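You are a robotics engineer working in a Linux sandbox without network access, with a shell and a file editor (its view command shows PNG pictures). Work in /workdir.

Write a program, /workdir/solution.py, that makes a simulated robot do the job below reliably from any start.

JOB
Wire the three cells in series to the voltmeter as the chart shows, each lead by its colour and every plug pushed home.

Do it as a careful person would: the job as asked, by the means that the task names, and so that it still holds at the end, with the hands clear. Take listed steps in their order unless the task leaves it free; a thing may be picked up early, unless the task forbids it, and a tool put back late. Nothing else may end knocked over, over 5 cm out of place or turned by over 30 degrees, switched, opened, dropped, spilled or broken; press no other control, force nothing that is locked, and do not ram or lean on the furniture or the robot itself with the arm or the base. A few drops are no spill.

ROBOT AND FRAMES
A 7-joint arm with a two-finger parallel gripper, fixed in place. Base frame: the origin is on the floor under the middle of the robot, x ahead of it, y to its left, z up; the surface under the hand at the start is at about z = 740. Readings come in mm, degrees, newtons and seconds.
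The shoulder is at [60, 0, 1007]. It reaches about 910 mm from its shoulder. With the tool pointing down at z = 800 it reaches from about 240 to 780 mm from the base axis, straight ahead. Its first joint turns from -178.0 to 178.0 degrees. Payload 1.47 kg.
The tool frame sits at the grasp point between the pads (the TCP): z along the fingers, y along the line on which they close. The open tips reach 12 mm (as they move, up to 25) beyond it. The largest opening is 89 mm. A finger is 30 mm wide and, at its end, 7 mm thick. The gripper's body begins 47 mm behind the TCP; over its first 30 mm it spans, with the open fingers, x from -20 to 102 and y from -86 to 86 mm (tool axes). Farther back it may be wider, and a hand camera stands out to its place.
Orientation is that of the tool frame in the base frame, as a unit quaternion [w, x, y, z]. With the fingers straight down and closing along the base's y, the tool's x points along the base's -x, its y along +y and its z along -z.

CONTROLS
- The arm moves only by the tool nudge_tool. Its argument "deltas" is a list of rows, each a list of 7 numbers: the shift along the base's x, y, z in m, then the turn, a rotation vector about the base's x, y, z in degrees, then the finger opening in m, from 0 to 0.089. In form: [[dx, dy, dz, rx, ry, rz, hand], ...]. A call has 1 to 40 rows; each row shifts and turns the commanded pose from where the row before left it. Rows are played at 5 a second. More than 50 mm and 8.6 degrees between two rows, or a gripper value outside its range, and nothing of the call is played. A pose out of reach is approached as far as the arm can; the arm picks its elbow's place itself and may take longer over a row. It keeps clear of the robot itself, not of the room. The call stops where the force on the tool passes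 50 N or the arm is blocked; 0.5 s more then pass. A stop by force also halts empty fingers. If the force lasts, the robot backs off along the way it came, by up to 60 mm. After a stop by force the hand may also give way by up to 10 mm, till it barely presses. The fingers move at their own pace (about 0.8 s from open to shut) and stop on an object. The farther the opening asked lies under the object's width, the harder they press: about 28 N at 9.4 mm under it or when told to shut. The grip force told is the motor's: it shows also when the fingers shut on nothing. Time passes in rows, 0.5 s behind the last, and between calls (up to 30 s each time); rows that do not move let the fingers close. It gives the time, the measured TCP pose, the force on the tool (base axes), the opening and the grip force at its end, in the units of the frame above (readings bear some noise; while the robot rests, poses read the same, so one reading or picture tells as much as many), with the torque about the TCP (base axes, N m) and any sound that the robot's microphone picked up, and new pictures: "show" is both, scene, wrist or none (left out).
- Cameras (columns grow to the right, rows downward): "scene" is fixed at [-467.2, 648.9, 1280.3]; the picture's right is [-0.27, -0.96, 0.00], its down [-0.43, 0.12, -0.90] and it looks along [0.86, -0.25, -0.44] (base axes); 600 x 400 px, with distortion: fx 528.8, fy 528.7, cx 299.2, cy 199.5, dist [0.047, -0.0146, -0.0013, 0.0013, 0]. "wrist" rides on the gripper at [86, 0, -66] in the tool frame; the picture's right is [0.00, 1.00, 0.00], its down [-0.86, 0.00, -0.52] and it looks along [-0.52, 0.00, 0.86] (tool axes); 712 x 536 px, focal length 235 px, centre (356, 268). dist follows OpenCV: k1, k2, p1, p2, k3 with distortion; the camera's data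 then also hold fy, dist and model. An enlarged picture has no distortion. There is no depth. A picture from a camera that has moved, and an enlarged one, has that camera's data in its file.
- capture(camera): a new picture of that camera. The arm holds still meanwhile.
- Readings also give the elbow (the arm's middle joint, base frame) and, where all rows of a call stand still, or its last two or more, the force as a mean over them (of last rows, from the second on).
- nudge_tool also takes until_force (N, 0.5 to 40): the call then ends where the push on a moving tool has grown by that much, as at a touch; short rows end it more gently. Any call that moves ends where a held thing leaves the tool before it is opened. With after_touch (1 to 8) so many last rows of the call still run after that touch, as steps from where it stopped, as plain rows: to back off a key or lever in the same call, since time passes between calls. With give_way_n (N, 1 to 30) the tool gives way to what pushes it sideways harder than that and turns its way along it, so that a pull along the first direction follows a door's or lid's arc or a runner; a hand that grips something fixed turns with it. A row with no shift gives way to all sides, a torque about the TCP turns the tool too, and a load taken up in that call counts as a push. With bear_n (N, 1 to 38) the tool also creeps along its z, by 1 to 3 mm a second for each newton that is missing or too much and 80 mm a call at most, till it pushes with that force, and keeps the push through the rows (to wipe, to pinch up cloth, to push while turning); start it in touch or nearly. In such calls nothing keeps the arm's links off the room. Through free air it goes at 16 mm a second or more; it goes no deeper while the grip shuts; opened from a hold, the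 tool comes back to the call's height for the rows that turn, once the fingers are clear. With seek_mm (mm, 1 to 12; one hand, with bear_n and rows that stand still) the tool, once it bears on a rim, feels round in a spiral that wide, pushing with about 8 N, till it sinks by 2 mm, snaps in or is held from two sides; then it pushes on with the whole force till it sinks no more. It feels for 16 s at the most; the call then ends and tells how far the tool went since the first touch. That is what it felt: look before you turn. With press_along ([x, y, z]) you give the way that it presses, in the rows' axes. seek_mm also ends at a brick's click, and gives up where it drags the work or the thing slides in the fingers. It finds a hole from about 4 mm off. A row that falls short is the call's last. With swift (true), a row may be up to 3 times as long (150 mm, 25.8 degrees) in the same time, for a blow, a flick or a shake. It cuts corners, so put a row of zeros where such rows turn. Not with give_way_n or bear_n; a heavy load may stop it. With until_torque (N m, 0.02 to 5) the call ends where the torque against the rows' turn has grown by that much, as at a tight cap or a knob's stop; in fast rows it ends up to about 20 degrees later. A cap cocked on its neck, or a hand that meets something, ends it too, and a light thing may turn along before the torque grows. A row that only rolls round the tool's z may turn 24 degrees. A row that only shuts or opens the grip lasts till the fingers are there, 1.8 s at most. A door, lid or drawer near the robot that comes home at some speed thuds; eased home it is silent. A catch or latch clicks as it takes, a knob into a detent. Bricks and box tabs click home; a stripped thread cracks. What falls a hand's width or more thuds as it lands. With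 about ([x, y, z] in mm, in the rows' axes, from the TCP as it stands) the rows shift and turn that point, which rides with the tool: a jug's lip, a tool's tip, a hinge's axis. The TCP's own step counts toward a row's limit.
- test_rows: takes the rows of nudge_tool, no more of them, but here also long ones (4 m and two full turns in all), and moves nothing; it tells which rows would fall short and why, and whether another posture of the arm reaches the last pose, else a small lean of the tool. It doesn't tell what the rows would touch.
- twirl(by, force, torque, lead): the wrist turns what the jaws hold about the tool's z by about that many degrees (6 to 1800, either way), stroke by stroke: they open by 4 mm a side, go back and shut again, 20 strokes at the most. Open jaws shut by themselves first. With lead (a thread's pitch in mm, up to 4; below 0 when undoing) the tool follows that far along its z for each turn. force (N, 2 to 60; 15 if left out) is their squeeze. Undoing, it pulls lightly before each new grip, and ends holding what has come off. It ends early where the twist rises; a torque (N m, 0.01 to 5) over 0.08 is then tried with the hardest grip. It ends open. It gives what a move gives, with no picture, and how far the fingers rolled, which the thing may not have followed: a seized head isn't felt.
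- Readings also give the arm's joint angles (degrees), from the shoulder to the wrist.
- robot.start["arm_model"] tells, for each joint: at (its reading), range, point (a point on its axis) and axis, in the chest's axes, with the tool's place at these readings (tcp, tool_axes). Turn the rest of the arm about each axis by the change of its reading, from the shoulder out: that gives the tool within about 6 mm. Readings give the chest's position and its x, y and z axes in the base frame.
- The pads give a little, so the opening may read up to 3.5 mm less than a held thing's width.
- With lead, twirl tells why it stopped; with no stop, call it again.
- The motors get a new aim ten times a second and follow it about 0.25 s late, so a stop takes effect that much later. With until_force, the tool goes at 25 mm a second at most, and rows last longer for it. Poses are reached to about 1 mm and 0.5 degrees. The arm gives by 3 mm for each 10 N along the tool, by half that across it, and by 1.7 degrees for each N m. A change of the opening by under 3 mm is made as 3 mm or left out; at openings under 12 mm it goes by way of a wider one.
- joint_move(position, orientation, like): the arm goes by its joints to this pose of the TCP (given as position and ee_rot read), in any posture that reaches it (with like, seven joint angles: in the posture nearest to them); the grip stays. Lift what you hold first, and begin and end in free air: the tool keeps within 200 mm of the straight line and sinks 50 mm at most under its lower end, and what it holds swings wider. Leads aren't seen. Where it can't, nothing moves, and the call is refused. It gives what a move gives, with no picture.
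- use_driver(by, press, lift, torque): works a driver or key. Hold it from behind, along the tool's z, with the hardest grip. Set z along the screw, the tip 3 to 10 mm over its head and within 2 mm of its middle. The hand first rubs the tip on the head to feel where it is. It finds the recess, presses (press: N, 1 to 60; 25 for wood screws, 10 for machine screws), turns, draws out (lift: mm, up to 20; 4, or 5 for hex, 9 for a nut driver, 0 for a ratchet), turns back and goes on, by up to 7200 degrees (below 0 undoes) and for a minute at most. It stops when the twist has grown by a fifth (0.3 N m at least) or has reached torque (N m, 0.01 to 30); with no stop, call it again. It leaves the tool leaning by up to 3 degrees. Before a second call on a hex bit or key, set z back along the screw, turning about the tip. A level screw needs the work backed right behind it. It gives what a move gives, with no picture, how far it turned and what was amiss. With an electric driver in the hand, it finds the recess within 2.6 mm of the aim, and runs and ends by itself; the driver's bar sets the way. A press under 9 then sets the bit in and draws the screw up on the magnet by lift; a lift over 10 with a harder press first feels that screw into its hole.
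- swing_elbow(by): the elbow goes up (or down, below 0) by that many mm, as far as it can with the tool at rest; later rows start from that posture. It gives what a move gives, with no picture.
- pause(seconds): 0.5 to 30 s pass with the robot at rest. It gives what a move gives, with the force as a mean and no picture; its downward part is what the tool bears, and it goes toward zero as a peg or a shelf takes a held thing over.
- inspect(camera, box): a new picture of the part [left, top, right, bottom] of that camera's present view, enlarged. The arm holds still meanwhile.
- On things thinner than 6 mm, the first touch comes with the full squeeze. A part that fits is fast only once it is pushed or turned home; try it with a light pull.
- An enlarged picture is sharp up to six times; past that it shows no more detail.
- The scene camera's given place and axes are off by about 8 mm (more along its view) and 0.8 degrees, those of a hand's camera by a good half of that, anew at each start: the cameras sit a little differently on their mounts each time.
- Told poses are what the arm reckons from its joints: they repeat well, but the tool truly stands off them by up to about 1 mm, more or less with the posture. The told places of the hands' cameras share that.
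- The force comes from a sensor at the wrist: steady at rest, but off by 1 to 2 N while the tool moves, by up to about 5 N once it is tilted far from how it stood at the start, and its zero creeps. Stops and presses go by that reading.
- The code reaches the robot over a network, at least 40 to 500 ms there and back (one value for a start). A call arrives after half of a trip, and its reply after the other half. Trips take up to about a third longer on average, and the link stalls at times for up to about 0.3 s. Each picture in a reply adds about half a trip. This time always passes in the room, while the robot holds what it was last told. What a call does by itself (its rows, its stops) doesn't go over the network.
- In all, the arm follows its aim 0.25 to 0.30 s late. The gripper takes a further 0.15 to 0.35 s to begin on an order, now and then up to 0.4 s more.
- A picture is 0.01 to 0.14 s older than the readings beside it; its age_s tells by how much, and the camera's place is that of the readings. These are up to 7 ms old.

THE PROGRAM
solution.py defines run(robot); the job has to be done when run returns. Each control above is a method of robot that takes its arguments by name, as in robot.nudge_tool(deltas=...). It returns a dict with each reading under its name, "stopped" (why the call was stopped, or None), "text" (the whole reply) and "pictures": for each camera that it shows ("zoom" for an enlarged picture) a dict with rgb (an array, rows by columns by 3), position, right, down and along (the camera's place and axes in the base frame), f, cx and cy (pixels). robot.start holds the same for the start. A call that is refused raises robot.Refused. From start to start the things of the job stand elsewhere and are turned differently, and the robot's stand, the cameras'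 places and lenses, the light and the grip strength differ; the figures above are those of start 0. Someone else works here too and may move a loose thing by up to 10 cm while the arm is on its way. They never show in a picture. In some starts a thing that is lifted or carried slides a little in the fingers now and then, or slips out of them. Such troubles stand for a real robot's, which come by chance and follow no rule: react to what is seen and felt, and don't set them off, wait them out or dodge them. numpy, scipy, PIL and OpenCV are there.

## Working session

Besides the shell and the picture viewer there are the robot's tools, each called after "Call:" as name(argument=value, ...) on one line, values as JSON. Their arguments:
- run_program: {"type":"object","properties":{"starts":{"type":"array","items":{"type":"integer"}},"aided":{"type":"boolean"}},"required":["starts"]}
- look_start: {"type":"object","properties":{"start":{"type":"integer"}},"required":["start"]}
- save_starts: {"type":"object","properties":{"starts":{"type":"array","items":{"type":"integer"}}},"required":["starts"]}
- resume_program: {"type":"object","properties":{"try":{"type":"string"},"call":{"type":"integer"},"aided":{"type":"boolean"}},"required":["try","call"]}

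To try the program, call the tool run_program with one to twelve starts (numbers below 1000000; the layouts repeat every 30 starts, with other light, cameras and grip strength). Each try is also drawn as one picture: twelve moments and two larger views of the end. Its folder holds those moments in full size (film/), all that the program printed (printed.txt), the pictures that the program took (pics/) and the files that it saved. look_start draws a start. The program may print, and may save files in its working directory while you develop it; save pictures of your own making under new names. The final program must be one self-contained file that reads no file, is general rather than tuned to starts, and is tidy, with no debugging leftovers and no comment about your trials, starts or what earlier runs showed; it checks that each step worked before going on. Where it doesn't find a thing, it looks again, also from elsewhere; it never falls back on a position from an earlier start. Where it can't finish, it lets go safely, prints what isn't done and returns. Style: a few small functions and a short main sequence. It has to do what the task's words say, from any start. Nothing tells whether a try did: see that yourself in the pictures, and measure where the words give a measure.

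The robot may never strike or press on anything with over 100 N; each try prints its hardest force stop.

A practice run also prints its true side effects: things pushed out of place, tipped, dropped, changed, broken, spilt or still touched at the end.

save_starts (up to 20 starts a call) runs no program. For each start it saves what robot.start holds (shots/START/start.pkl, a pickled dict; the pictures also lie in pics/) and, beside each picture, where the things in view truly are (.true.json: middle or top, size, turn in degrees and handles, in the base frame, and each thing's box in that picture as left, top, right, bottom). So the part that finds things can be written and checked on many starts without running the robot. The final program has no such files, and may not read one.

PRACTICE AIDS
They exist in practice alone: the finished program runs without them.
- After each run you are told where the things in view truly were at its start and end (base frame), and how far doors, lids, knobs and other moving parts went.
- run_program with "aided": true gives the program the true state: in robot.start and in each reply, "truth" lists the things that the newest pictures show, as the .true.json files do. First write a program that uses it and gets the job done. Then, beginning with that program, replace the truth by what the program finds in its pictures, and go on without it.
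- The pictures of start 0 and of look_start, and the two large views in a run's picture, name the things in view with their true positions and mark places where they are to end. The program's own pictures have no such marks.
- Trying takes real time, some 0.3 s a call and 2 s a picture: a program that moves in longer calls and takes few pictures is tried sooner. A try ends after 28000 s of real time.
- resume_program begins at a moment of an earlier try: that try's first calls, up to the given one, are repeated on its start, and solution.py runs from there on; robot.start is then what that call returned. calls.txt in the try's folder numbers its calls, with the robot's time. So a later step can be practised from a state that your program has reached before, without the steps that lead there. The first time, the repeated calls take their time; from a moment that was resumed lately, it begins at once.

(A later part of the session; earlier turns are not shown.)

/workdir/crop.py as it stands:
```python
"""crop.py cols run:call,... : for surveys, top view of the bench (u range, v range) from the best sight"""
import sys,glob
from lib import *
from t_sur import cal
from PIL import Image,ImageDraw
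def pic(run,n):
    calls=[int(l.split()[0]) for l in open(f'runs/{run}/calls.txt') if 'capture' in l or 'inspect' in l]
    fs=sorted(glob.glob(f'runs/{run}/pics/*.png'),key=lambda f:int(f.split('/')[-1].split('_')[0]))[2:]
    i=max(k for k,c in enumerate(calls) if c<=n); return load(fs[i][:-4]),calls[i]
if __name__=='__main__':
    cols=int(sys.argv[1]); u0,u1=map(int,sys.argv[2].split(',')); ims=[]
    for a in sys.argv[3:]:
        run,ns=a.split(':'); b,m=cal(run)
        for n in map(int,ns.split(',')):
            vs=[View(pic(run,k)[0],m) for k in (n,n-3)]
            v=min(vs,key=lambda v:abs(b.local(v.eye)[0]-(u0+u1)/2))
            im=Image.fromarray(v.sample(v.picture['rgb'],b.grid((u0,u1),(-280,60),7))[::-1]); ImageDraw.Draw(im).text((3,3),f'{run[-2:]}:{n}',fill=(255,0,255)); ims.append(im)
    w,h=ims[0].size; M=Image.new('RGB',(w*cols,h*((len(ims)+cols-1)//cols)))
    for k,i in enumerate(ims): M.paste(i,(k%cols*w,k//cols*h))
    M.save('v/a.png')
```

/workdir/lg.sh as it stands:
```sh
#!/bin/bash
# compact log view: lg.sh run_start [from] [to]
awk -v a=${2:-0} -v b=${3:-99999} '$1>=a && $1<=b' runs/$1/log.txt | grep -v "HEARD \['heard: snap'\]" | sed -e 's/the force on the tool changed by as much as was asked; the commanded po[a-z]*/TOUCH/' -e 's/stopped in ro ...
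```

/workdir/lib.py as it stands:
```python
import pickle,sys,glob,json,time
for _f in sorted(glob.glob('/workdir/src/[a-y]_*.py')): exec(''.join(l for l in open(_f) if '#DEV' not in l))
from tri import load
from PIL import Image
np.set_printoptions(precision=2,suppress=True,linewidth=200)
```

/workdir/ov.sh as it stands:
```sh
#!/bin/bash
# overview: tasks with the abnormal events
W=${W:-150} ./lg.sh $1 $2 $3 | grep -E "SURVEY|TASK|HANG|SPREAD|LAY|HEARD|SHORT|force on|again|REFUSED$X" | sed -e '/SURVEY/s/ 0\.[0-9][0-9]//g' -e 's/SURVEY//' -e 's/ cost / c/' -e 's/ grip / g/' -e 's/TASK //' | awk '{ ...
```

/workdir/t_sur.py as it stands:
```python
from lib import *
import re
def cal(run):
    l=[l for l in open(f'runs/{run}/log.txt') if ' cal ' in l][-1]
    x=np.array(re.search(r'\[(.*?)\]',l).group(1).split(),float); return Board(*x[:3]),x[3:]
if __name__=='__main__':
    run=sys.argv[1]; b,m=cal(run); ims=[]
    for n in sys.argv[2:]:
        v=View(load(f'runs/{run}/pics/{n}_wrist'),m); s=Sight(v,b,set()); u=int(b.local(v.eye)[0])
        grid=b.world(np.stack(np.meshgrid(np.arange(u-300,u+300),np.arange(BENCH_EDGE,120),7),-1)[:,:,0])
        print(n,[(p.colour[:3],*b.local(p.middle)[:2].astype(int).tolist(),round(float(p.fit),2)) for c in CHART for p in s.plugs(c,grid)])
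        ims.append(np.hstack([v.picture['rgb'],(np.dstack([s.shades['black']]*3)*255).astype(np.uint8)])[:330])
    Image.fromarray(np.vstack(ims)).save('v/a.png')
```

Call:
run_program(starts=[109,113,114,115,116,117,118,119,139,169,134,146])

```text
start 109: the program ran to its end; ended at 776 s after 287 calls; force stops 0; side effects: none; picture: runs/030_start109/film.png
truly, at the start (base frame, mm): yellow test lead middle [462.0, 235.0, 743.0]; yellow banana plug middle [489.0, 332.0, 747.0], turned -52.0 degrees; yellow banana plug middle [563.0, 237.0, 747.0], turned -52.0 degrees; blue test lead middle [251.0, 369.0, 744.0]; blue banana plug middle [265.0, 469.0, 747.0], turned -42.0 degrees; blue banana plug middle [349.0, 386.0, 747.0], turned -42.0 degrees; red test lead middle [354.0, 262.0, 743.0]; red banana plug middle [402.0, 344.0, 747.0], turned -71.0 degrees; red banana plug middle [457.0, 237.0, 747.0], turned -70.0 degrees; black test lead middle [380.0, 216.0, 743.0]; black banana plug middle [245.0, 543.0, 747.0], turned -43.0 degrees; black banana plug middle [714.0, 78.0, 747.0], turned -46.0 degrees
truly, at the end (base frame, mm): yellow test lead middle [354.0, 414.0, 765.0]; yellow banana plug middle [380.0, 497.0, 786.0], turned -45.0 degrees; yellow banana plug middle [441.0, 437.0, 786.0], turned -45.0 degrees; blue test lead middle [453.0, 317.0, 762.0]; blue banana plug middle [479.0, 398.0, 786.0], turned -45.0 degrees; blue banana plug middle [540.0, 338.0, 786.0], turned -45.0 degrees; red test lead middle [558.0, 211.0, 763.0]; red banana plug middle [578.0, 299.0, 786.0], turned -45.0 degrees; red banana plug middle [650.0, 228.0, 786.0], turned -45.0 degrees; black test lead middle [449.0, 226.0, 753.0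]; black banana plug middle [342.0, 536.0, 786.0], turned 134.0 degrees; black banana plug middle [688.0, 190.0, 786.0], turned -45.0 degrees; wiring chart middle [730.0, 500.0, 873.0], turned -39.0 degrees
rounds 10 0.0 0.0 -0.1 0.1 0.0 0.0 0.1 -0.3
All eight plugs are home.

start 113: the program ran to its end; ended at 772 s after 287 calls; force stops 0; side effects: none; picture: runs/030_start113/film.png
truly, at the start (base frame, mm): yellow test lead middle [355.0, 192.0, 743.0]; yellow banana plug middle [365.0, 292.0, 747.0], turned -43.0 degrees; yellow banana plug middle [454.0, 211.0, 747.0], turned -43.0 degrees; blue test lead middle [196.0, 447.0, 743.0]; blue banana plug middle [224.0, 544.0, 747.0], turned -53.0 degrees; blue banana plug middle [297.0, 448.0, 747.0], turned -53.0 degrees; red test lead middle [345.0, 298.0, 743.0]; red banana plug middle [399.0, 379.0, 747.0], turned -71.0 degrees; red banana plug middle [442.0, 276.0, 747.0], turned -67.0 degrees; black test lead middle [360.0, 258.0, 742.0]; black banana plug middle [180.0, 565.0, 747.0], turned -37.0 degrees; black banana plug middle [710.0, 172.0, 747.0], turned -37.0 degrees; wiring chart middle [624.0, 511.0, 873.0], turned -45.0 degrees
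truly, at the end (base frame, mm): yellow test lead middle [284.0, 415.0, 763.0]; yellow banana plug middle [309.0, 497.0, 786.0], turned -45.0 degrees; yellow banana plug middle [370.0, 437.0, 786.0], turned -45.0 degrees; blue test lead middle [385.0, 313.0, 763.0]; blue banana plug middle [408.0, 398.0, 786.0], turned -45.0 degrees; blue banana plug middle [469.0, 338.0, 786.0], turned -45.0 degrees; red test lead middle [489.0, 209.0, 764.0]; red banana plug middle [507.0, 300.0, 786.0], turned -45.0 degrees; red banana plug middle [579.0, 228.0, 786.0], turned -45.0 degrees; black test lead middle [344.0, 240.0, 751.0]; black banana plug middle [271.0, 536.0, 786.0], turned -45.0 degrees; black banana plug middle [617.0, 190.0, 786.0], turned -45.0 degrees; wiring chart middle [624.0, 511.0, 873.0], turned -45.0 degrees
rounds 10 0.3 0.0 0.1 0.0 0.1 0.0 0.3 -0.1
All eight plugs are home.

start 114: the program ran to its end; ended at 643 s after 253 calls; force stops 0; side effects: none; picture: runs/030_start114/film.png
truly, at the start (base frame, mm): yellow test lead middle [623.0, 137.0, 743.0]; yellow banana plug middle [612.0, 237.0, 747.0], turned -30.0 degrees; yellow banana plug middle [716.0, 178.0, 747.0], turned -30.0 degrees; blue test lead middle [224.0, 495.0, 743.0]; blue banana plug middle [257.0, 590.0, 747.0], turned -56.0 degrees; blue banana plug middle [325.0, 491.0, 747.0], turned -56.0 degrees; red test lead middle [442.0, 249.0, 743.0]; red banana plug middle [453.0, 349.0, 747.0], turned -43.0 degrees; red banana plug middle [541.0, 267.0, 747.0], turned -43.0 degrees; black test lead middle [435.0, 201.0, 742.0]; black banana plug middle [253.0, 507.0, 747.0], turned -37.0 degrees; black banana plug middle [778.0, 108.0, 747.0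], turned -37.0 degrees
truly, at the end (base frame, mm): yellow test lead middle [321.0, 447.0, 764.0]; yellow banana plug middle [345.0, 533.0, 786.0], turned -45.0 degrees; yellow banana plug middle [405.0, 472.0, 786.0], turned -45.0 degrees; blue test lead middle [421.0, 348.0, 762.0]; blue banana plug middle [444.0, 434.0, 786.0], turned -45.0 degrees; blue banana plug middle [504.0, 373.0, 786.0], turned -45.0 degrees; red test lead middle [523.0, 246.0, 764.0]; red banana plug middle [543.0, 335.0, 786.0], turned -45.0 degrees; red banana plug middle [614.0, 263.0, 786.0], turned -45.0 degrees; black test lead middle [400.0, 261.0, 750.0]; black banana plug middle [306.0, 571.0, 786.0], turned -45.0 degrees; black banana plug middle [652.0, 225.0, 786.0], turned -45.0 degrees
rounds 9 0.1 -0.2 0.1 0.0 0.0 -0.0 0.2 -0.2
All eight plugs are home.

start 115: the program ran to its end; ended at 845 s after 288 calls; force stops 0; side effects: none; picture: runs/030_start115/film.png
truly, at the start (base frame, mm): yellow test lead middle [493.0, 154.0, 743.0]; yellow banana plug middle [457.0, 248.0, 747.0], turned -16.0 degrees; yellow banana plug middle [573.0, 216.0, 747.0], turned -16.0 degrees; blue test lead middle [272.0, 481.0, 743.0]; blue banana plug middle [304.0, 576.0, 747.0], turned -56.0 degrees; blue banana plug middle [372.0, 477.0, 747.0], turned -56.0 degrees; red test lead middle [502.0, 287.0, 743.0]; red banana plug middle [486.0, 386.0, 747.0], turned -27.0 degrees; red banana plug middle [593.0, 331.0, 747.0], turned -27.0 degrees; black test lead middle [418.0, 443.0, 744.0]; black banana plug middle [250.0, 712.0, 747.0], turned -50.0 degrees; black banana plug middle [677.0, 208.0, 747.0], turned -50.0 degrees
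truly, at the end (base frame, mm): yellow test lead middle [362.0, 481.0, 762.0]; yellow banana plug middle [380.0, 568.0, 786.0], turned -45.0 degrees; yellow banana plug middle [441.0, 507.0, 786.0], turned -39.0 degrees; blue test lead middle [454.0, 385.0, 763.0]; blue banana plug middle [479.0, 469.0, 786.0], turned -45.0 degrees; blue banana plug middle [540.0, 408.0, 786.0], turned -45.0 degrees; red test lead middle [556.0, 279.0, 769.0]; red banana plug middle [578.0, 370.0, 786.0], turned -45.0 degrees; red banana plug middle [649.0, 299.0, 786.0], turned -45.0 degrees; black test lead middle [418.0, 414.0, 752.0]; black banana plug middle [342.0, 606.0, 786.0], turned -45.0 degrees; black banana plug middle [688.0, 261.0, 786.0], turned -45.0 degrees
rounds 10 0.0 -0.2 0.0 0.0 0.0 0.0 0.0 -0.8
All eight plugs are home.

start 116: the program ran to its end; ended at 813 s after 302 calls; force stops 0; side effects: none; picture: runs/030_start116/film.png
truly, at the start (base frame, mm): yellow test lead middle [488.0, 167.0, 743.0]; yellow banana plug middle [501.0, 267.0, 747.0], turned -45.0 degrees; yellow banana plug middle [587.0, 182.0, 747.0], turned -45.0 degrees; blue test lead middle [130.0, 442.0, 744.0]; blue banana plug middle [180.0, 532.0, 747.0], turned -62.0 degrees; blue banana plug middle [224.0, 425.0, 747.0], turned -61.0 degrees; red test lead middle [283.0, 356.0, 743.0]; red banana plug middle [338.0, 440.0, 747.0], turned -70.0 degrees; red banana plug middle [380.0, 327.0, 747.0], turned -70.0 degrees; black test lead middle [238.0, 282.0, 743.0]; black banana plug middle [150.0, 626.0, 747.0], turned -52.0 degrees; black banana plug middle [543.0, 96.0, 747.0], turned -53.0 degrees
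truly, at the end (base frame, mm): yellow test lead middle [251.0, 447.0, 763.0]; yellow banana plug middle [274.0, 533.0, 786.0], turned -45.0 degrees; yellow banana plug middle [335.0, 472.0, 786.0], turned -45.0 degrees; blue test lead middle [354.0, 346.0, 768.0]; blue banana plug middle [373.0, 434.0, 786.0], turned -45.0 degrees; blue banana plug middle [434.0, 373.0, 786.0], turned -45.0 degrees; red test lead middle [454.0, 244.0, 764.0]; red banana plug middle [472.0, 335.0, 786.0], turned -45.0 degrees; red banana plug middle [543.0, 263.0, 786.0], turned -45.0 degrees; black test lead middle [298.0, 319.0, 751.0]; black banana plug middle [236.0, 571.0, 786.0], turned -45.0 degrees; black banana plug middle [582.0, 225.0, 786.0], turned -45.0 degrees
rounds 11 -0.2 -0.2 0.0 0.2 0.0 0.0 0.2 -0.2
All eight plugs are home.

start 117: the program ran to its end; ended at 749 s after 282 calls; force stops 0; side effects: none; picture: runs/030_start117/film.png
truly, at the start (base frame, mm): yellow test lead middle [437.0, 153.0, 743.0]; yellow banana plug middle [470.0, 248.0, 747.0], turned -56.0 degrees; yellow banana plug middle [538.0, 149.0, 747.0], turned -56.0 degrees; blue test lead middle [122.0, 422.0, 743.0]; blue banana plug middle [169.0, 511.0, 747.0], turned -64.0 degrees; blue banana plug middle [221.0, 403.0, 747.0], turned -64.0 degrees; red test lead middle [233.0, 336.0, 743.0]; red banana plug middle [303.0, 409.0, 747.0], turned -80.0 degrees; red banana plug middle [323.0, 290.0, 747.0], turned -80.0 degrees; black test lead middle [278.0, 432.0, 743.0]; black banana plug middle [152.0, 752.0, 747.0], turned -54.0 degrees; black banana plug middle [536.0, 215.0, 747.0], turned -54.0 degrees
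truly, at the end (base frame, mm): yellow test lead middle [250.0, 449.0, 762.0]; yellow banana plug middle [274.0, 533.0, 786.0], turned -45.0 degrees; yellow banana plug middle [335.0, 472.0, 786.0], turned -45.0 degrees; blue test lead middle [347.0, 350.0, 763.0]; blue banana plug middle [373.0, 434.0, 786.0], turned -45.0 degrees; blue banana plug middle [434.0, 373.0, 786.0], turned -45.0 degrees; red test lead middle [452.0, 246.0, 763.0]; red banana plug middle [472.0, 335.0, 786.0], turned -45.0 degrees; red banana plug middle [543.0, 263.0, 786.0], turned -45.0 degrees; black test lead middle [312.0, 297.0, 751.0]; black banana plug middle [236.0, 571.0, 786.0], turned -45.0 degrees; black banana plug middle [581.0, 225.0, 786.0], turned -45.0 degrees
rounds 10 0.2 0.0 0.0 0.0 0.0 0.0 0.0 -0.5
All eight plugs are home.

start 118: the program ran to its end; ended at 710 s after 257 calls; force stops 0; side effects: none; picture: runs/030_start118/film.png
truly, at the start (base frame, mm): yellow test lead middle [487.0, 95.0, 745.0]; yellow banana plug middle [489.0, 196.0, 747.0], turned -38.0 degrees; yellow banana plug middle [584.0, 121.0, 747.0], turned -38.0 degrees; blue test lead middle [232.0, 324.0, 746.0]; blue banana plug middle [242.0, 423.0, 747.0], turned -42.0 degrees; blue banana plug middle [331.0, 344.0, 747.0], turned -42.0 degrees; red test lead middle [488.0, 190.0, 743.0]; red banana plug middle [484.0, 291.0, 747.0], turned -34.0 degrees; red banana plug middle [583.0, 224.0, 747.0], turned -34.0 degrees; black test lead middle [313.0, 280.0, 742.0]; black banana plug middle [145.0, 594.0, 747.0], turned -40.0 degrees; black banana plug middle [653.0, 173.0, 747.0], turned -40.0 degrees
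truly, at the end (base frame, mm): yellow test lead middle [356.0, 413.0, 763.0]; yellow banana plug middle [380.0, 497.0, 786.0], turned -45.0 degrees; yellow banana plug middle [441.0, 437.0, 786.0], turned -45.0 degrees; blue test lead middle [454.0, 315.0, 764.0]; blue banana plug middle [479.0, 398.0, 786.0], turned -45.0 degrees; blue banana plug middle [540.0, 338.0, 786.0], turned -45.0 degrees; red test lead middle [558.0, 211.0, 764.0]; red banana plug middle [578.0, 299.0, 786.0], turned -45.0 degrees; red banana plug middle [649.0, 228.0, 786.0], turned -45.0 degrees; black test lead middle [364.0, 234.0, 748.0]; black banana plug middle [688.0, 190.0, 786.0], turned -45.0 degrees; wiring chart middle [717.0, 511.0, 873.0], turned -54.0 degrees
rounds 9 0.0 -0.2 0.0 0.0 0.2 0.0 0.2 -0.2
All eight plugs are home.

start 119: the program ran to its end; ended at 718 s after 267 calls; force stops 0; side effects: none; picture: runs/030_start119/film.png
truly, at the start (base frame, mm): yellow test lead middle [425.0, 196.0, 743.0]; yellow banana plug middle [440.0, 296.0, 747.0], turned -45.0 degrees; yellow banana plug middle [525.0, 211.0, 747.0], turned -45.0 degrees; blue test lead middle [161.0, 475.0, 743.0]; blue banana plug middle [175.0, 574.0, 747.0], turned -45.0 degrees; blue banana plug middle [260.0, 489.0, 747.0], turned -45.0 degrees; red test lead middle [264.0, 297.0, 746.0]; red banana plug middle [284.0, 392.0, 747.0], turned -50.0 degrees; red banana plug middle [364.0, 311.0, 747.0], turned -47.0 degrees; black test lead middle [290.0, 284.0, 742.0]; black banana plug middle [167.0, 618.0, 747.0], turned -48.0 degrees; black banana plug middle [612.0, 130.0, 747.0], turned -48.0 degrees
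truly, at the end (base frame, mm): yellow test lead middle [251.0, 447.0, 763.0]; yellow banana plug middle [274.0, 533.0, 786.0], turned -45.0 degrees; yellow banana plug middle [335.0, 472.0, 786.0], turned -45.0 degrees; blue test lead middle [348.0, 349.0, 765.0]; blue banana plug middle [373.0, 434.0, 786.0], turned -45.0 degrees; blue banana plug middle [434.0, 373.0, 786.0], turned -45.0 degrees; red test lead middle [454.0, 244.0, 765.0]; red banana plug middle [472.0, 335.0, 786.0], turned -45.0 degrees; red banana plug middle [543.0, 263.0, 786.0], turned -45.0 degrees; black test lead middle [287.0, 277.0, 751.0]; black banana plug middle [236.0, 571.0, 786.0], turned -45.0 degrees; black banana plug middle [582.0, 225.0, 786.0], turned -45.0 degrees
rounds 9 0.0 -0.1 -0.1 0.0 0.0 0.2 -0.2 -0.4
All eight plugs are home.

start 139: the program ran to its end; ended at 927 s after 365 calls; force stops 0; side effects: none; picture: runs/030_start139/film.png
truly, at the start (base frame, mm): yellow test lead middle [462.0, 235.0, 743.0]; yellow banana plug middle [489.0, 332.0, 747.0], turned -52.0 degrees; yellow banana plug middle [563.0, 237.0, 747.0], turned -52.0 degrees; blue test lead middle [251.0, 369.0, 744.0]; blue banana plug middle [265.0, 469.0, 747.0], turned -42.0 degrees; blue banana plug middle [349.0, 386.0, 747.0], turned -42.0 degrees; red test lead middle [354.0, 262.0, 743.0]; red banana plug middle [402.0, 344.0, 747.0], turned -71.0 degrees; red banana plug middle [457.0, 237.0, 747.0], turned -70.0 degrees; black test lead middle [380.0, 216.0, 743.0]; black banana plug middle [245.0, 543.0, 747.0], turned -43.0 degrees; black banana plug middle [714.0, 78.0, 747.0], turned -46.0 degrees
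truly, at the end (base frame, mm): yellow test lead middle [356.0, 409.0, 772.0]; yellow banana plug middle [380.0, 497.0, 786.0], turned -45.0 degrees; yellow banana plug middle [441.0, 436.0, 786.0], turned -45.0 degrees; blue test lead middle [454.0, 317.0, 761.0]; blue banana plug middle [479.0, 398.0, 786.0], turned -45.0 degrees; blue banana plug middle [540.0, 338.0, 786.0], turned -45.0 degrees; red test lead middle [559.0, 208.0, 765.0]; red banana plug middle [578.0, 299.0, 786.0], turned -45.0 degrees; red banana plug middle [649.0, 228.0, 786.0], turned -45.0 degrees; black test lead middle [436.0, 277.0, 752.0]; black banana plug middle [342.0, 536.0, 786.0], turned 134.0 degrees; black banana plug middle [688.0, 190.0, 786.0], turned -45.0 degrees; wiring chart middle [730.0, 500.0, 873.0], turned -39.0 degrees
rounds 16 -0.5 -0.5 0.0 0.0 0.2 0.0 0.0 -0.5
All eight plugs are home.

start 169: the program ran to its end; ended at 1063 s after 485 calls; force stops 0; side effects: none; picture: runs/030_start169/film.png
truly, at the start (base frame, mm): yellow test lead middle [462.0, 235.0, 743.0]; yellow banana plug middle [489.0, 332.0, 747.0], turned -52.0 degrees; yellow banana plug middle [563.0, 237.0, 747.0], turned -52.0 degrees; blue test lead middle [251.0, 369.0, 744.0]; blue banana plug middle [265.0, 469.0, 747.0], turned -42.0 degrees; blue banana plug middle [349.0, 386.0, 747.0], turned -42.0 degrees; red test lead middle [354.0, 262.0, 743.0]; red banana plug middle [402.0, 344.0, 747.0], turned -71.0 degrees; red banana plug middle [457.0, 237.0, 747.0], turned -70.0 degrees; black test lead middle [380.0, 216.0, 743.0]; black banana plug middle [245.0, 543.0, 747.0], turned -43.0 degrees; black banana plug middle [714.0, 78.0, 747.0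], turned -46.0 degrees
truly, at the end (base frame, mm): yellow test lead middle [252.0, 422.0, 767.0]; yellow banana plug middle [380.0, 498.0, 786.0], turned -46.0 degrees; yellow banana plug middle [136.0, 335.0, 740.0], turned 131.0 degrees; blue test lead middle [457.0, 315.0, 761.0]; blue banana plug middle [479.0, 398.0, 786.0], turned -45.0 degrees; blue banana plug middle [540.0, 338.0, 786.0], turned -45.0 degrees; red test lead middle [559.0, 208.0, 765.0]; red banana plug middle [578.0, 299.0, 786.0], turned -45.0 degrees; red banana plug middle [649.0, 228.0, 786.0], turned -45.0 degrees; black test lead middle [428.0, 267.0, 750.0]; black banana plug middle [342.0, 536.0, 786.0], turned -46.0 degrees; black banana plug middle [688.0, 190.0, 786.0], turned -45.0 degrees; wiring chart middle [730.0, 500.0, 873.0], turned -39.0 degrees
rounds 14 0.0 -0.1 0.0 -0.0 0.1 0.0 -0.3
Not done: no plug is home in Zn2.

start 134: the program ran to its end; ended at 920 s after 331 calls; force stops 0; side effects: none; picture: runs/030_start134/film.png
truly, at the start (base frame, mm): yellow test lead middle [472.0, 275.0, 744.0]; yellow banana plug middle [453.0, 374.0, 747.0], turned -26.0 degrees; yellow banana plug middle [561.0, 321.0, 747.0], turned -26.0 degrees; blue test lead middle [237.0, 457.0, 743.0]; blue banana plug middle [261.0, 555.0, 747.0], turned -50.0 degrees; blue banana plug middle [338.0, 463.0, 747.0], turned -50.0 degrees; red test lead middle [429.0, 360.0, 743.0]; red banana plug middle [442.0, 460.0, 747.0], turned -44.0 degrees; red banana plug middle [528.0, 376.0, 747.0], turned -44.0 degrees; black test lead middle [421.0, 369.0, 744.0]; black banana plug middle [339.0, 714.0, 747.0], turned -48.0 degrees; black banana plug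 middle [782.0, 225.0, 747.0], turned -48.0 degrees
truly, at the end (base frame, mm): yellow test lead middle [355.0, 485.0, 763.0]; yellow banana plug middle [380.0, 568.0, 786.0], turned -45.0 degrees; yellow banana plug middle [441.0, 507.0, 786.0], turned -45.0 degrees; blue test lead middle [457.0, 383.0, 763.0]; blue banana plug middle [479.0, 469.0, 786.0], turned -45.0 degrees; blue banana plug middle [540.0, 408.0, 786.0], turned -45.0 degrees; red test lead middle [558.0, 282.0, 763.0]; red banana plug middle [578.0, 370.0, 786.0], turned -45.0 degrees; red banana plug middle [649.0, 299.0, 786.0], turned -45.0 degrees; black test lead middle [350.0, 309.0, 746.0]; black banana plug middle [342.0, 606.0, 786.0], turned -45.0 degrees; black banana plug middle [688.0, 260.0, 786.0], turned -45.0 degrees
rounds 13 -0.0 -0.1 0.1 0.1 0.1 0.0 -0.1 0.0
All eight plugs are home.

start 146: the program ran to its end; ended at 871 s after 293 calls; force stops 0; side effects: none; picture: runs/030_start146/film.png
truly, at the start (base frame, mm): yellow test lead middle [488.0, 167.0, 743.0]; yellow banana plug middle [501.0, 267.0, 747.0], turned -45.0 degrees; yellow banana plug middle [587.0, 182.0, 747.0], turned -45.0 degrees; blue test lead middle [130.0, 442.0, 744.0]; blue banana plug middle [180.0, 532.0, 747.0], turned -62.0 degrees; blue banana plug middle [224.0, 425.0, 747.0], turned -61.0 degrees; red test lead middle [283.0, 356.0, 743.0]; red banana plug middle [338.0, 440.0, 747.0], turned -70.0 degrees; red banana plug middle [380.0, 327.0, 747.0], turned -70.0 degrees; black test lead middle [238.0, 282.0, 743.0]; black banana plug middle [150.0, 626.0, 747.0], turned -52.0 degrees; black banana plug middle [543.0, 96.0, 747.0], turned -53.0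 degrees
truly, at the end (base frame, mm): yellow test lead middle [248.0, 448.0, 766.0]; yellow banana plug middle [274.0, 533.0, 786.0], turned -45.0 degrees; yellow banana plug middle [335.0, 472.0, 786.0], turned -45.0 degrees; blue test lead middle [344.0, 347.0, 790.0]; blue banana plug middle [373.0, 434.0, 786.0], turned -45.0 degrees; blue banana plug middle [434.0, 373.0, 786.0], turned -45.0 degrees; red test lead middle [454.0, 244.0, 764.0]; red banana plug middle [472.0, 335.0, 786.0], turned -45.0 degrees; red banana plug middle [543.0, 263.0, 786.0], turned -45.0 degrees; black test lead middle [323.0, 334.0, 751.0]; black banana plug middle [236.0, 571.0, 786.0], turned -45.0 degrees; black banana plug middle [582.0, 225.0, 786.0], turned -45.0 degrees
rounds 10 0.0 -0.2 0.0 0.0 0.0 0.0 -0.2 -0.5
All eight plugs are home.
```

```bash
cd /workdir; ./ov.sh 030_start169 | cut -c1-130 | tail -42; echo; ./ov.sh 030_start139 | cut -c1-130 | tail -32
```

```text
35  5 21 bla(-69,-73,2) bla(589,-71,-2) blu(-5,-113,4) blu(114,-112,2) red(182,-103,-26) red(297,-140,-27) ye
35  yellow [252. -49.] side 1 -> Cu1 lay c-5.78 g0.13
42  SPREAD -155 -1
45  LAY [-245. -107. 30.5] 0.00
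64  5 18 bla(-69,-73,1) bla(589,-71,-1) blu(-5,-113,3) blu(114,-112,2) red(178,-101,3) red(279,-79,12) yel(-
64  red [279. -79.] side 1 -> V+ seat c0.19 g0.10
71  SPREAD 334 1
96  4 12 bla(-69,-73,0) bla(589,-72,-2) blu(-5,-113,2) blu(114,-112,2) red(326,-92,17) yel(-245,-90,-7) yel(
96  red [326. -92.] side 1 -> Cu3 seat c0.59 g0.46
121  2 6 bla(-69,-73,1) bla(589,-72,-1) blu(-5,-113,3) blu(114,-112,2) yel(-246,-90,-7) yel(-150,-86,14)
121  blue [114. -112.] side -1 -> Zn3 seat c0.67 g0.58
128  SPREAD 194 1
148  2 5 bla(16,-89,106) bla(589,-72,10) blu(158,-67,22) yel(-246,-90,-7) yel(-150,-87,14)
148  blue [158. -67.] side 1 -> Cu2 seat c0.50 g0.10
173  2 4 bla(16,-89,107) bla(589,-72,10) yel(-245,-89,-7) yel(-150,-86,14)
173  yellow [-245. -89.] side -1 -> Cu1 seat c0.65 g0.58
180  SPREAD 140 -1
206  4 6 bla(16,-90,111) bla(589,-72,11) yel(153,-70,-34)
206  yellow [153. -70.] side -1 -> Zn2 seat c1.10 g0.76
223  4 6 bla(17,-90,113) bla(589,-72,12) yel(153,-70,-35)
223  yellow [153. -70.] side -1 -> Zn2 seat c3.65 g0.80
240  LAY [120. -107. 30.5] -7.90
256  4 6 bla(23,-89,107) bla(589,-72,11) yel(128,-85,-9)
256  black [23. -89.] cord side -1 -> Zn1 lay c0.27 g1.26
262  LAY [-0. -240. 29.] -89.72
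287  7 5 bla(-73,-224,81) bla(589,-72,14)
287  black [589. -72.] side 1 -> COM seat c12.08 g0.00
327  7 2 bla(-74,-224,82)
327  black [-74. -224.] side 1 -> Zn1 seat c13.31 g0.29
353  7 2 bla(-74,-224,82)
353  black [-74. -224.] side 1 -> Zn1 seat c15.81 g0.28
379  7 2 bla(-74,-224,81)
379  black [-74. -224.] flip side -1 -> Zn1 lay c16.41 g0.37
387  LAY [-80. -181. 30.5] -180.00
412  7 2 bla(-86,-189,-1)
412  black [-86. -189.] side -1 -> Zn1 seat c14.75 g0.05
452  7 0
473  7 0

97  2 6 bla(-74,-71,2) bla(586,-69,-1) blu(-9,-111,4) blu(110,-110,3) yel(-248,-90,-6) yel(-153,-86,14)
97  blue [110. -110.] side -1 -> Zn3 seat c0.48 g0.38
104  SPREAD 194 1
124  2 6 bla(13,-88,106) bla(585,-70,11) blu(168,-60,5) yel(-248,-90,-6) yel(-153,-86,14)
124  blue [168. -60.] side 1 -> Cu2 seat c1.65 g1.25
149  2 4 bla(13,-88,106) bla(585,-70,12) yel(-248,-89,-5) yel(-152,-86,14)
149  yellow [-248. -89.] side -1 -> Cu1 seat c0.63 g0.56
156  SPREAD 140 -1
176  2 3 bla(14,-88,112) bla(585,-70,11) yel(163,-69,7)
176  yellow [163. -69.] side -1 -> Zn2 seat c3.00 g2.56
187  2 3 bla(13,-88,110) bla(585,-70,11) yel(163,-69,7)
187  yellow [163. -69.] cord side -1 -> Zn2 lay c5.17 g0.16
193  LAY [120. -140. 29.] -50.02
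203  2 3 bla(13,-88,108) bla(585,-70,11) yel(176,-47,-47)
203  yellow [176. -47.] cord side -1 -> Zn2 lay c5.22 g0.21
209  LAY [100. -140. 29.] -11.38
225  4 6 bla(14,-88,106) bla(585,-70,11) yel(140,-91,-55)
225  yellow [140. -91.] side -1 -> Zn2 seat c0.67 g0.27
250  2 3 bla(13,-88,108) bla(585,-70,12)
250  black [585. -70.] side 1 -> COM seat c0.08 g0.00
275  2 2 bla(13,-88,107)
275  black [13. -88.] flip side -1 -> Zn1 lay c4.09 g0.00
283  LAY [0. -181. 30.5] -180.00
293  2 1 bla(-9,-194,93)
293  black [-9. -194.] side 1 -> Zn1 seat c1.01 g0.03
304  2 1 bla(-9,-195,94)
304  black [-9. -195.] side 1 -> Zn1 seat c3.50 g0.03
315  2 1 bla(-9,-195,91)
315  black [-9. -195.] flip side -1 -> Zn1 lay c4.08 g0.00
323  LAY [-40. -181. 30.5] -180.00
333  2 1 bla(-50,-194,70)
333  black [-50. -194.] side 1 -> Zn1 seat c3.49 g0.00
```

```bash
cd /workdir; W=190 ./lg.sh 030_start169 206 263 | grep -vE "SURVEY| aim | bring |got \[.* 7[0-9] | got \[.* [56][0-9] " ; W=190 ./lg.sh 030_start169 327 360 | grep -vE "SURVEY| aim | bring " | head -8;  W=190 ./lg.sh 030_start139 176 186 | head; W=190 ./lg.sh 030_start139 283 304 | grep -v SURVEY;  python3 crop.py 4 -130,230 030_start169:121,148,173,200,250,272 030_start139:176,293
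```

```text
206 531s opts Zn2:s-1.1 COM:s+12.1 Zn1:f-16.6 Zn1:s-inf
206 531s TASK yellow [153. -70.] side -1 -> Zn2 seat cost 1.10 grip 0.76
223 564s opts Zn2:s-3.7 Zn2:k-5.2 COM:s+12.1 Zn1:f-16.6 Zn2:f-inf Zn1:s-inf
223 564s TASK yellow [153. -70.] side -1 -> Zn2 seat cost 3.65 grip 0.80
227 571s hover 0.55 roll 45 [26.1 -0.4 2.9] -7.23 clutter 1.49
230 575s hover 0.56 roll 45 [-12. -3.9 3.9] 3.61 clutter 0.88
233 577s hover 0.59 roll 45 [2.9 2.3 -2.3] -1.72 clutter 1.27
236 583s grip 14.40 [0.5, -0.1, 0.0] [0.2 0.1 -0.1]
240 591s held yellow edge 0.6 pin 5.8 fill 72 fit 0.85 p 11.1 reach 0.0 y 2.3 z 5.6 true None None o 14.40 J [27 12 23 126 -5 48 -165]
240 591s LAY [120. -107. 30.5] -7.90
242 597s move row 9: TOUCH left [0.4 -0.5 -2.4] F [0.3, 0.1, 0.4] J [39 18 11 137 -30 12 -140] o 14.40 
256 625s opts Zn1:k-0.3 Zn2:s-0.5 Zn1:f-10.3 COM:s+12.1 Zn1:s-inf
256 625s TASK black [23. -89.] cord side -1 -> Zn1 lay cost 0.27 grip 1.26
261 637s grip 2.80 [0.8, 0.2, 0.2] [0.2 -0.2 -0.4]
262 639s LAY [-0. -240. 29.] -89.72
327 773s opts Zn1:s+13.3
327 773s TASK black [-74. -224.] side 1 -> Zn1 seat cost 13.31 grip 0.29
328 780s swing like [77 -15 -4 129 13 58 120] got [77 -15 -4 128 13 59 120] 
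333 794s swing like [65 9 0 97 0 74 20] got [64 9 1 97 0 74 20] 
336 798s swing like [11 23 0 77 0 80 -34] got [11 24 0 76 0 80 -34] 
339 801s swing like [-2 28 6 75 11 63 -46] got [-3 29 7 74 11 63 -46] 
342 805s swing like [37 3 0 103 0 73 -8] got [34 3 2 104 0 73 -8] 
345 808s swing like [79 10 -3 101 -12 52 37] got [76 10 1 101 -13 53 38] 
176 505s SURVEY 2 3 bla(14,-88,112) 0.62 bla(585,-70,11) 0.73 yel(163,-69,7) 0.57
176 505s opts Zn2:s-3.0 COM:s+12.1 Zn1:f-16.4 Zn1:s-inf
176 505s TASK yellow [163. -69.] side -1 -> Zn2 seat cost 3.00 grip 2.56
177 508s swing like [48 -5 1 120 -9 52 -148] got [47 -5 3 120 -9 52 -148] 
180 512s hover 0.60 roll 0 [17.1 5.7 0. ] -127.52 clutter 0.92
182 525s swing like [65 9 0 97 0 74 20] got [60 8 6 97 -1 74 21] 
185 529s swing like [11 23 0 77 0 80 -34] got [11 24 0 76 0 80 -34] 
283 749s LAY [0. -181. 30.5] -180.00
288 768s swing like [65 9 0 97 0 74 20] got [64 9 2 97 0 75 20] 
291 772s swing like [11 23 0 77 0 80 -34] got [11 24 0 76 0 80 -34] 
293 773s opts Zn1:s+1.0
293 773s TASK black [-9. -194.] side 1 -> Zn1 seat cost 1.01 grip 0.03
294 777s swing like [65 -12 -4 125 15 65 97] got [65 -12 -3 125 15 65 97] 
299 791s swing like [65 9 0 97 0 74 20] got [66 9 -2 97 0 75 20] 
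302 795s swing like [11 23 0 77 0 80 -34] got [11 24 0 76 0 80 -34] 
304 796s opts Zn1:s+3.5 Zn1:f-4.1 Zn1:k+5.2
304 796s TASK black [-9. -195.] side 1 -> Zn1 seat cost 3.50 grip 0.03
```

View /workdir/v/a.png

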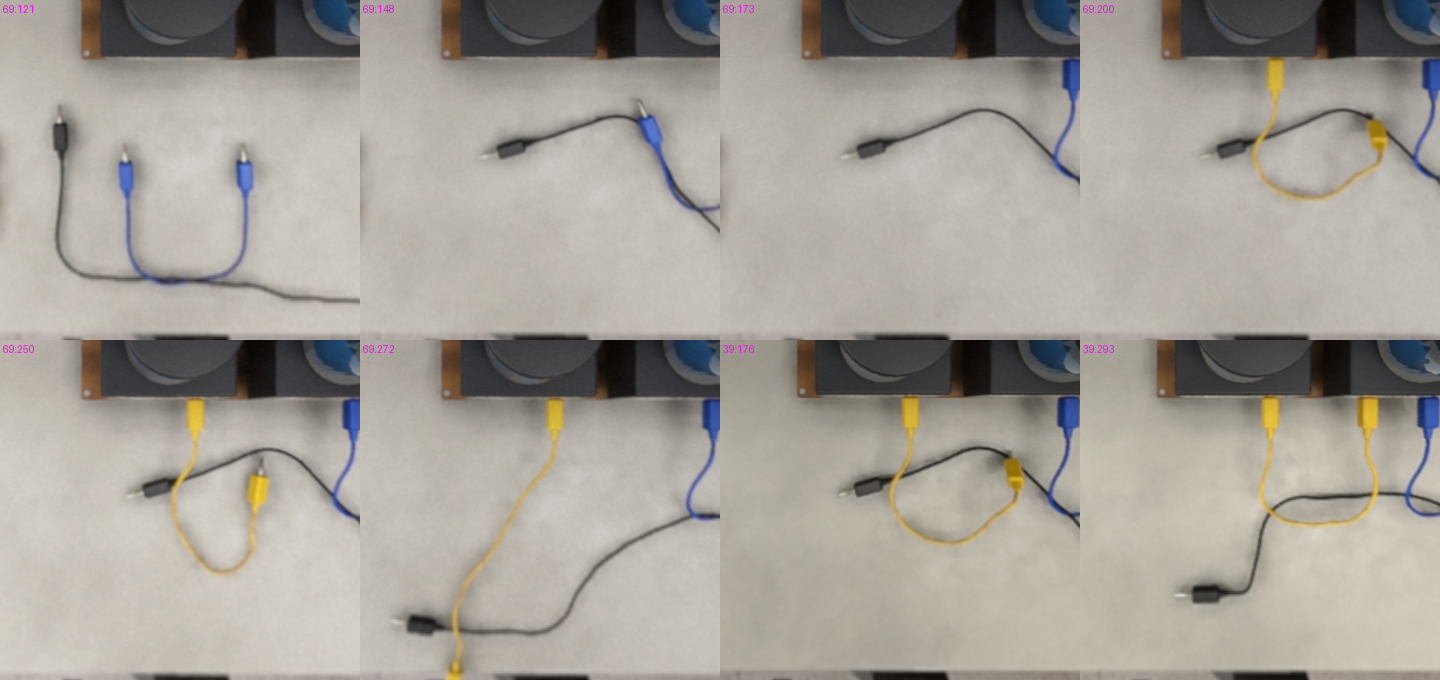

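```bash
cd /workdir && wc -l src/*.py && cat src/a_core.py src/c_arm.py
```

```text
   99 src/a_core.py
   36 src/b_board.py
  146 src/c_arm.py
   97 src/d_cal.py
   78 src/e_plug.py
  123 src/f_survey.py
  224 src/g_plan.py
  309 src/h_work.py
  106 src/z_dev.py
 1218 total
"""Wires three cells in series to a voltmeter with four banana leads. Lengths in mm, angles in degrees."""
from collections import namedtuple
from itertools import product

import cv2
import numpy as np
from scipy.ndimage import gaussian_filter1d
from scipy.optimize import least_squares, minimize
from scipy.spatial.transform import Rotation
from scipy.stats import siegelslopes

UP = np.array([0.0, 0.0, 1.0])
BENCH = 740.0
SOCKET_Z = BENCH + 46
# Distance of each socket along the board from the first, as the chart orders them.
SOCKETS = {"Zn1": 0, "Cu1": 54, "Zn2": 140, "Cu2": 194, "Zn3": 280, "Cu3": 334, "V+": 435, "COM": 489}
# The chart's leads in the order of work: the short ones from right to left, then the long one round them all.
CHART = {"red": ("Cu3", "V+"), "blue": ("Cu2", "Zn3"), "yellow": ("Cu1", "Zn2"), "black": ("Zn1", "COM")}
SHORT = ("red", "blue", "yellow")
TILT = 15.0  # the fingers lean forward so that the hand's body stays off the meter
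HIGH = 270.0  # height of the tool at which the arm may swing over everything
OPEN = 26.0

Pose = namedtuple("Pose", "place yaw tilt")


def heading(yaw):
    return np.array([np.cos(np.radians(yaw)), np.sin(np.radians(yaw)), 0.0])


def wrap(angle):
    return (angle + 180) % 360 - 180


def tool_axes(yaw, tilt):
    """Fingers down and leaning forward by tilt, the camera behind them."""
    return Rotation.from_euler("ZY", [yaw, 180 - tilt], degrees=True).as_matrix()


class Board:
    """The row of sockets: u runs along it to the right, v into its face, h up from the bench."""

    def __init__(self, x, y, yaw):
        self.origin, self.yaw = np.array([x, y, BENCH]), yaw
        self.axes = np.array([heading(yaw - 90), heading(yaw), UP])

    def world(self, points):
        return self.origin + np.asarray(points, float) @ self.axes

    def local(self, points):
        return (np.asarray(points, float) - self.origin) @ self.axes.T

    def socket(self, name):
        return self.world([SOCKETS[name], 0, SOCKET_Z - BENCH])

    def grid(self, u_range, v_range, h):
        return self.world(np.stack(np.meshgrid(np.arange(*u_range), np.arange(*v_range), h), -1)[:, :, 0])

    def pose(self, u, v, h, turn=0.0, tilt=TILT):
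        return Pose(self.world([u, v, h]), self.yaw + turn, tilt)


class View:
    """A wrist picture with its camera; mount is the camera's turn and shift on its bracket."""

    def __init__(self, picture, mount=np.zeros(6)):
        self.picture = picture
        told = np.array([picture["right"], picture["down"], picture["along"]], float)
        self.axes = Rotation.from_rotvec(mount[:3], degrees=True).as_matrix() @ told
        self.eye = np.array(picture["position"], float) + mount[3:] @ told
        self.f, self.centre = picture["f"], np.array([picture["cx"], picture["cy"]]) - 0.5

    def pixels(self, points):
        q = (np.asarray(points, float) - self.eye) @ self.axes.T
        return self.centre + self.f * q[..., :2] / np.maximum(q[..., 2:], 1e-3)

    def shows(self, points):
        at = self.pixels(points)
        return bool(np.all((at >= 0) & (at < self.picture["rgb"].shape[1::-1])))

    def rays(self, pixels):
        q = (np.asarray(pixels, float) - self.centre) / self.f
        return q @ self.axes[:2] + self.axes[2]

    def on_level(self, pixels, z):
        rays = self.rays(pixels)
        return self.eye + rays * (z - self.eye[2]) / rays[..., 2:]

    def sample(self, image, points, outside=0):
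        """The image's values at a grid of places."""
        at = np.clip(self.pixels(points), -1e4, 1e4).astype(np.float32)
        return cv2.remap(image, at, None, cv2.INTER_LINEAR, borderValue=(outside,) * 3)

    def balanced(self):
        """The picture with the bench as white (1, 1, 1)."""
        rgb = self.picture["rgb"].astype(np.float32)
        value = rgb.max(2)
        pale = (value > np.percentile(value, 75)) & (value - rgb.min(2) < 0.35 * value)
        return rgb / np.median(rgb[pale], 0).astype(np.float32)


def shifted(pose, offset):
    return pose._replace(place=pose.place + offset)


def drawn_in(pose):
    """The pose brought toward the robot as far as the arm needs to reach it high over the bench."""
    level = pose.place * [1, 1, 0]
    return shifted(pose, level * min(640 / np.linalg.norm(level) - 1, 0))


def aloft(pose):
    return drawn_in(shifted(pose, (BENCH + HIGH - pose.place[2]) * UP))


class Arm:
    """Keeps the commanded pose. Its yaw isn't wrapped, as the wrist can't turn for ever."""

    def __init__(self, robot):
        self.robot, self.reply, self.mount = robot, robot.start, np.zeros(6)
        self.model = {key: np.array(value, float) for key, value in robot.start["arm_model"].items()}
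        self.chest, self.hand = np.array(robot.start["chest position"]), robot.start["opening"]
        self.start = self.measured()
        self.take_measured(0.0)

    def measured(self):
        w, x, y, z = self.reply["ee_rot"]
        return np.array(self.reply["position"], float), Rotation.from_quat([x, y, z, w]).as_matrix()

    def take_measured(self, near_yaw):
        place, self.axes = self.measured()
        yaw = np.degrees(np.arctan2(-self.axes[0, 1], self.axes[1, 1]))
        self.pose = Pose(place, near_yaw + wrap(yaw - near_yaw), np.degrees(np.arcsin(-self.axes[2, 0])))

    def bearing(self, place):
        x, y, _ = place - self.chest - self.model["point"][0]
        return np.degrees(np.arctan2(y, x))

    def tool_at(self, joints):
        turns = Rotation.from_rotvec(self.model["axis"] * (joints - self.model["at"])[:, None], degrees=True)
        place, axes = self.model["tcp"], self.model["tool_axes"].T
        for point, turn in zip(self.model["point"][::-1], turns.as_matrix()[::-1]):
            place, axes = point + turn @ (place - point), turn @ axes
        return self.chest + place, axes

    def posture(self, pose, side):
        """Joint angles for a pose with the wrist wound to one side (-1 or 1), and their strain (under 1 is easy)."""
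        roll = 180 * side - pose.yaw + self.bearing(pose.place)
        if abs(roll) > 235:
            return None, np.inf
        wanted = tool_axes(pose.yaw, pose.tilt)

        def misfit(joints):
            place, axes = self.tool_at(joints)
            return [*(place - pose.place), *(200 * (axes - wanted).ravel()), joints[2] / 60, joints[4] / 60,
                    max(joints[3] - 145, 0) / 12, max(abs(joints[6]) - 160, 0) / 8]

        guess = [self.bearing(pose.place), 20, 0, 100, 0, 80, np.clip(roll, -160, 160)]
        fit = least_squares(misfit, guess, method="lm", max_nfev=400, ftol=1e-3)
        return fit.x, np.linalg.norm(fit.fun)

    def eased(self, pose, side, roll=155, most=360):
        """The pose turned, by no more than most, till the wrist needn't roll any farther than roll."""
        wound = 180 * side - pose.yaw + self.bearing(pose.place)
        return pose._replace(yaw=pose.yaw + np.clip(wound - np.clip(wound, -roll, roll), -most, most))

    def easier_side(self, pose):
        return min((-1, 1), key=lambda side: self.posture(pose, side)[1])

    def swing(self, pose, side):
        """Goes by the joints to a pose high over the bench."""
        x, y, z, w = Rotation.from_matrix(tool_axes(pose.yaw, pose.tilt)).as_quat()
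        try:
            self.reply = self.robot.joint_move(position=pose.place.tolist(), orientation=[w, x, y, z],
                                               like=self.posture(pose, side)[0].tolist())
        except self.robot.Refused:
            return False
        self.take_measured(pose.yaw)
        return np.linalg.norm(self.pose.place - pose.place) < 5

    def steps(self, poses, step):
        """The way through the poses, cut into rows: for each its pose and the tool's axes."""
        last, way = self.pose, [(self.pose, self.axes)]
        for pose in poses:
            shift, yaw, tilt = (to - since for to, since in zip(pose, last))
            askew = Rotation.from_matrix(way[-1][1] @ tool_axes(last.yaw, last.tilt).T).as_rotvec(degrees=True)
            count = int(max(np.linalg.norm(shift) / step, (np.hypot(yaw, tilt) + np.linalg.norm(askew)) / 7)) + 1
            for part in np.arange(1, count + 1) / count:
                at = Pose(last.place + part * shift, last.yaw + part * yaw, last.tilt + part * tilt)
                way.append((at, Rotation.from_rotvec((1 - part) * askew, True).as_matrix() @ tool_axes(*at[1:])))
            last = pose
        return way

    def go(self, *poses, step=35, **options):
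        """Moves through the poses and tells whether it got there."""
        way = self.steps(poses, step)
        for first in range(0, len(way) - 1, 40):
            leg = way[first:first + 41]
            rows = [[*(to.place - at.place) / 1000, *Rotation.from_matrix(b @ a.T).as_rotvec(True), self.hand / 1000]
                    for (at, a), (to, b) in zip(leg, leg[1:])]
            self.reply = self.robot.nudge_tool(deltas=rows, **options)
            (place, axes), (self.pose, self.axes) = self.measured(), leg[-1]
            short = np.linalg.norm(place - self.pose.place) > 4 + 0.4 * self.force()
            dev_move(self, [self.pose], short or np.abs(axes - self.axes).max() > 0.06, options)  #DEV
            if self.reply["stopped"] or short or np.abs(axes - self.axes).max() > 0.06:
                self.take_measured(leg[len(leg) // 2][0].yaw)
                return False
        return True

    def shift(self, offset, **options):
        return self.go(shifted(self.pose, offset), **options)

    def rise(self, **options):
        """Goes up to where the arm may swing, straight up at first."""
        height = self.pose.place[2] - BENCH
        return height > HIGH - 10 or self.go(shifted(self.pose, max(120 - height, 0) * UP), aloft(self.pose), **options)

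    def force(self):
        return np.linalg.norm(self.reply["wrist_force"])

    def grip(self, opening):
        """Drives the fingers to an opening and tells the one that they reach."""
        self.hand = opening
        self.reply = self.robot.nudge_tool(deltas=[[0, 0, 0, 0, 0, 0, opening / 1000]] * 3)
        return self.reply["opening"]

    def settle(self):
        self.reply = self.robot.pause(seconds=0.5)

    def look(self):
        self.settle()
        return View(self.robot.capture(camera="wrist")["pictures"]["wrist"], self.mount)

    def zoom(self, place, radius):
        """An enlarged picture of what lies within the radius of a place."""
        self.settle()
        tcp, axes = self.measured()
        start = self.robot.start["pictures"]["wrist"]
        seen_at_start = self.start[0] + self.start[1] @ axes.T @ (place - tcp)
        view = View(start, self.mount)
        size = np.array(start["rgb"].shape[1::-1])
        half = size * np.clip(radius * view.f / ((seen_at_start - view.eye) @ view.axes[2]) / size[1], 1 / 12, 0.5)
        middle = np.clip(view.pixels(seen_at_start), half, size - half)
        box = [int(edge) for edge in (*(middle - half), *(middle + half))]
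        return View(self.robot.inspect(camera="wrist", box=box)["pictures"]["zoom"], self.mount)
```

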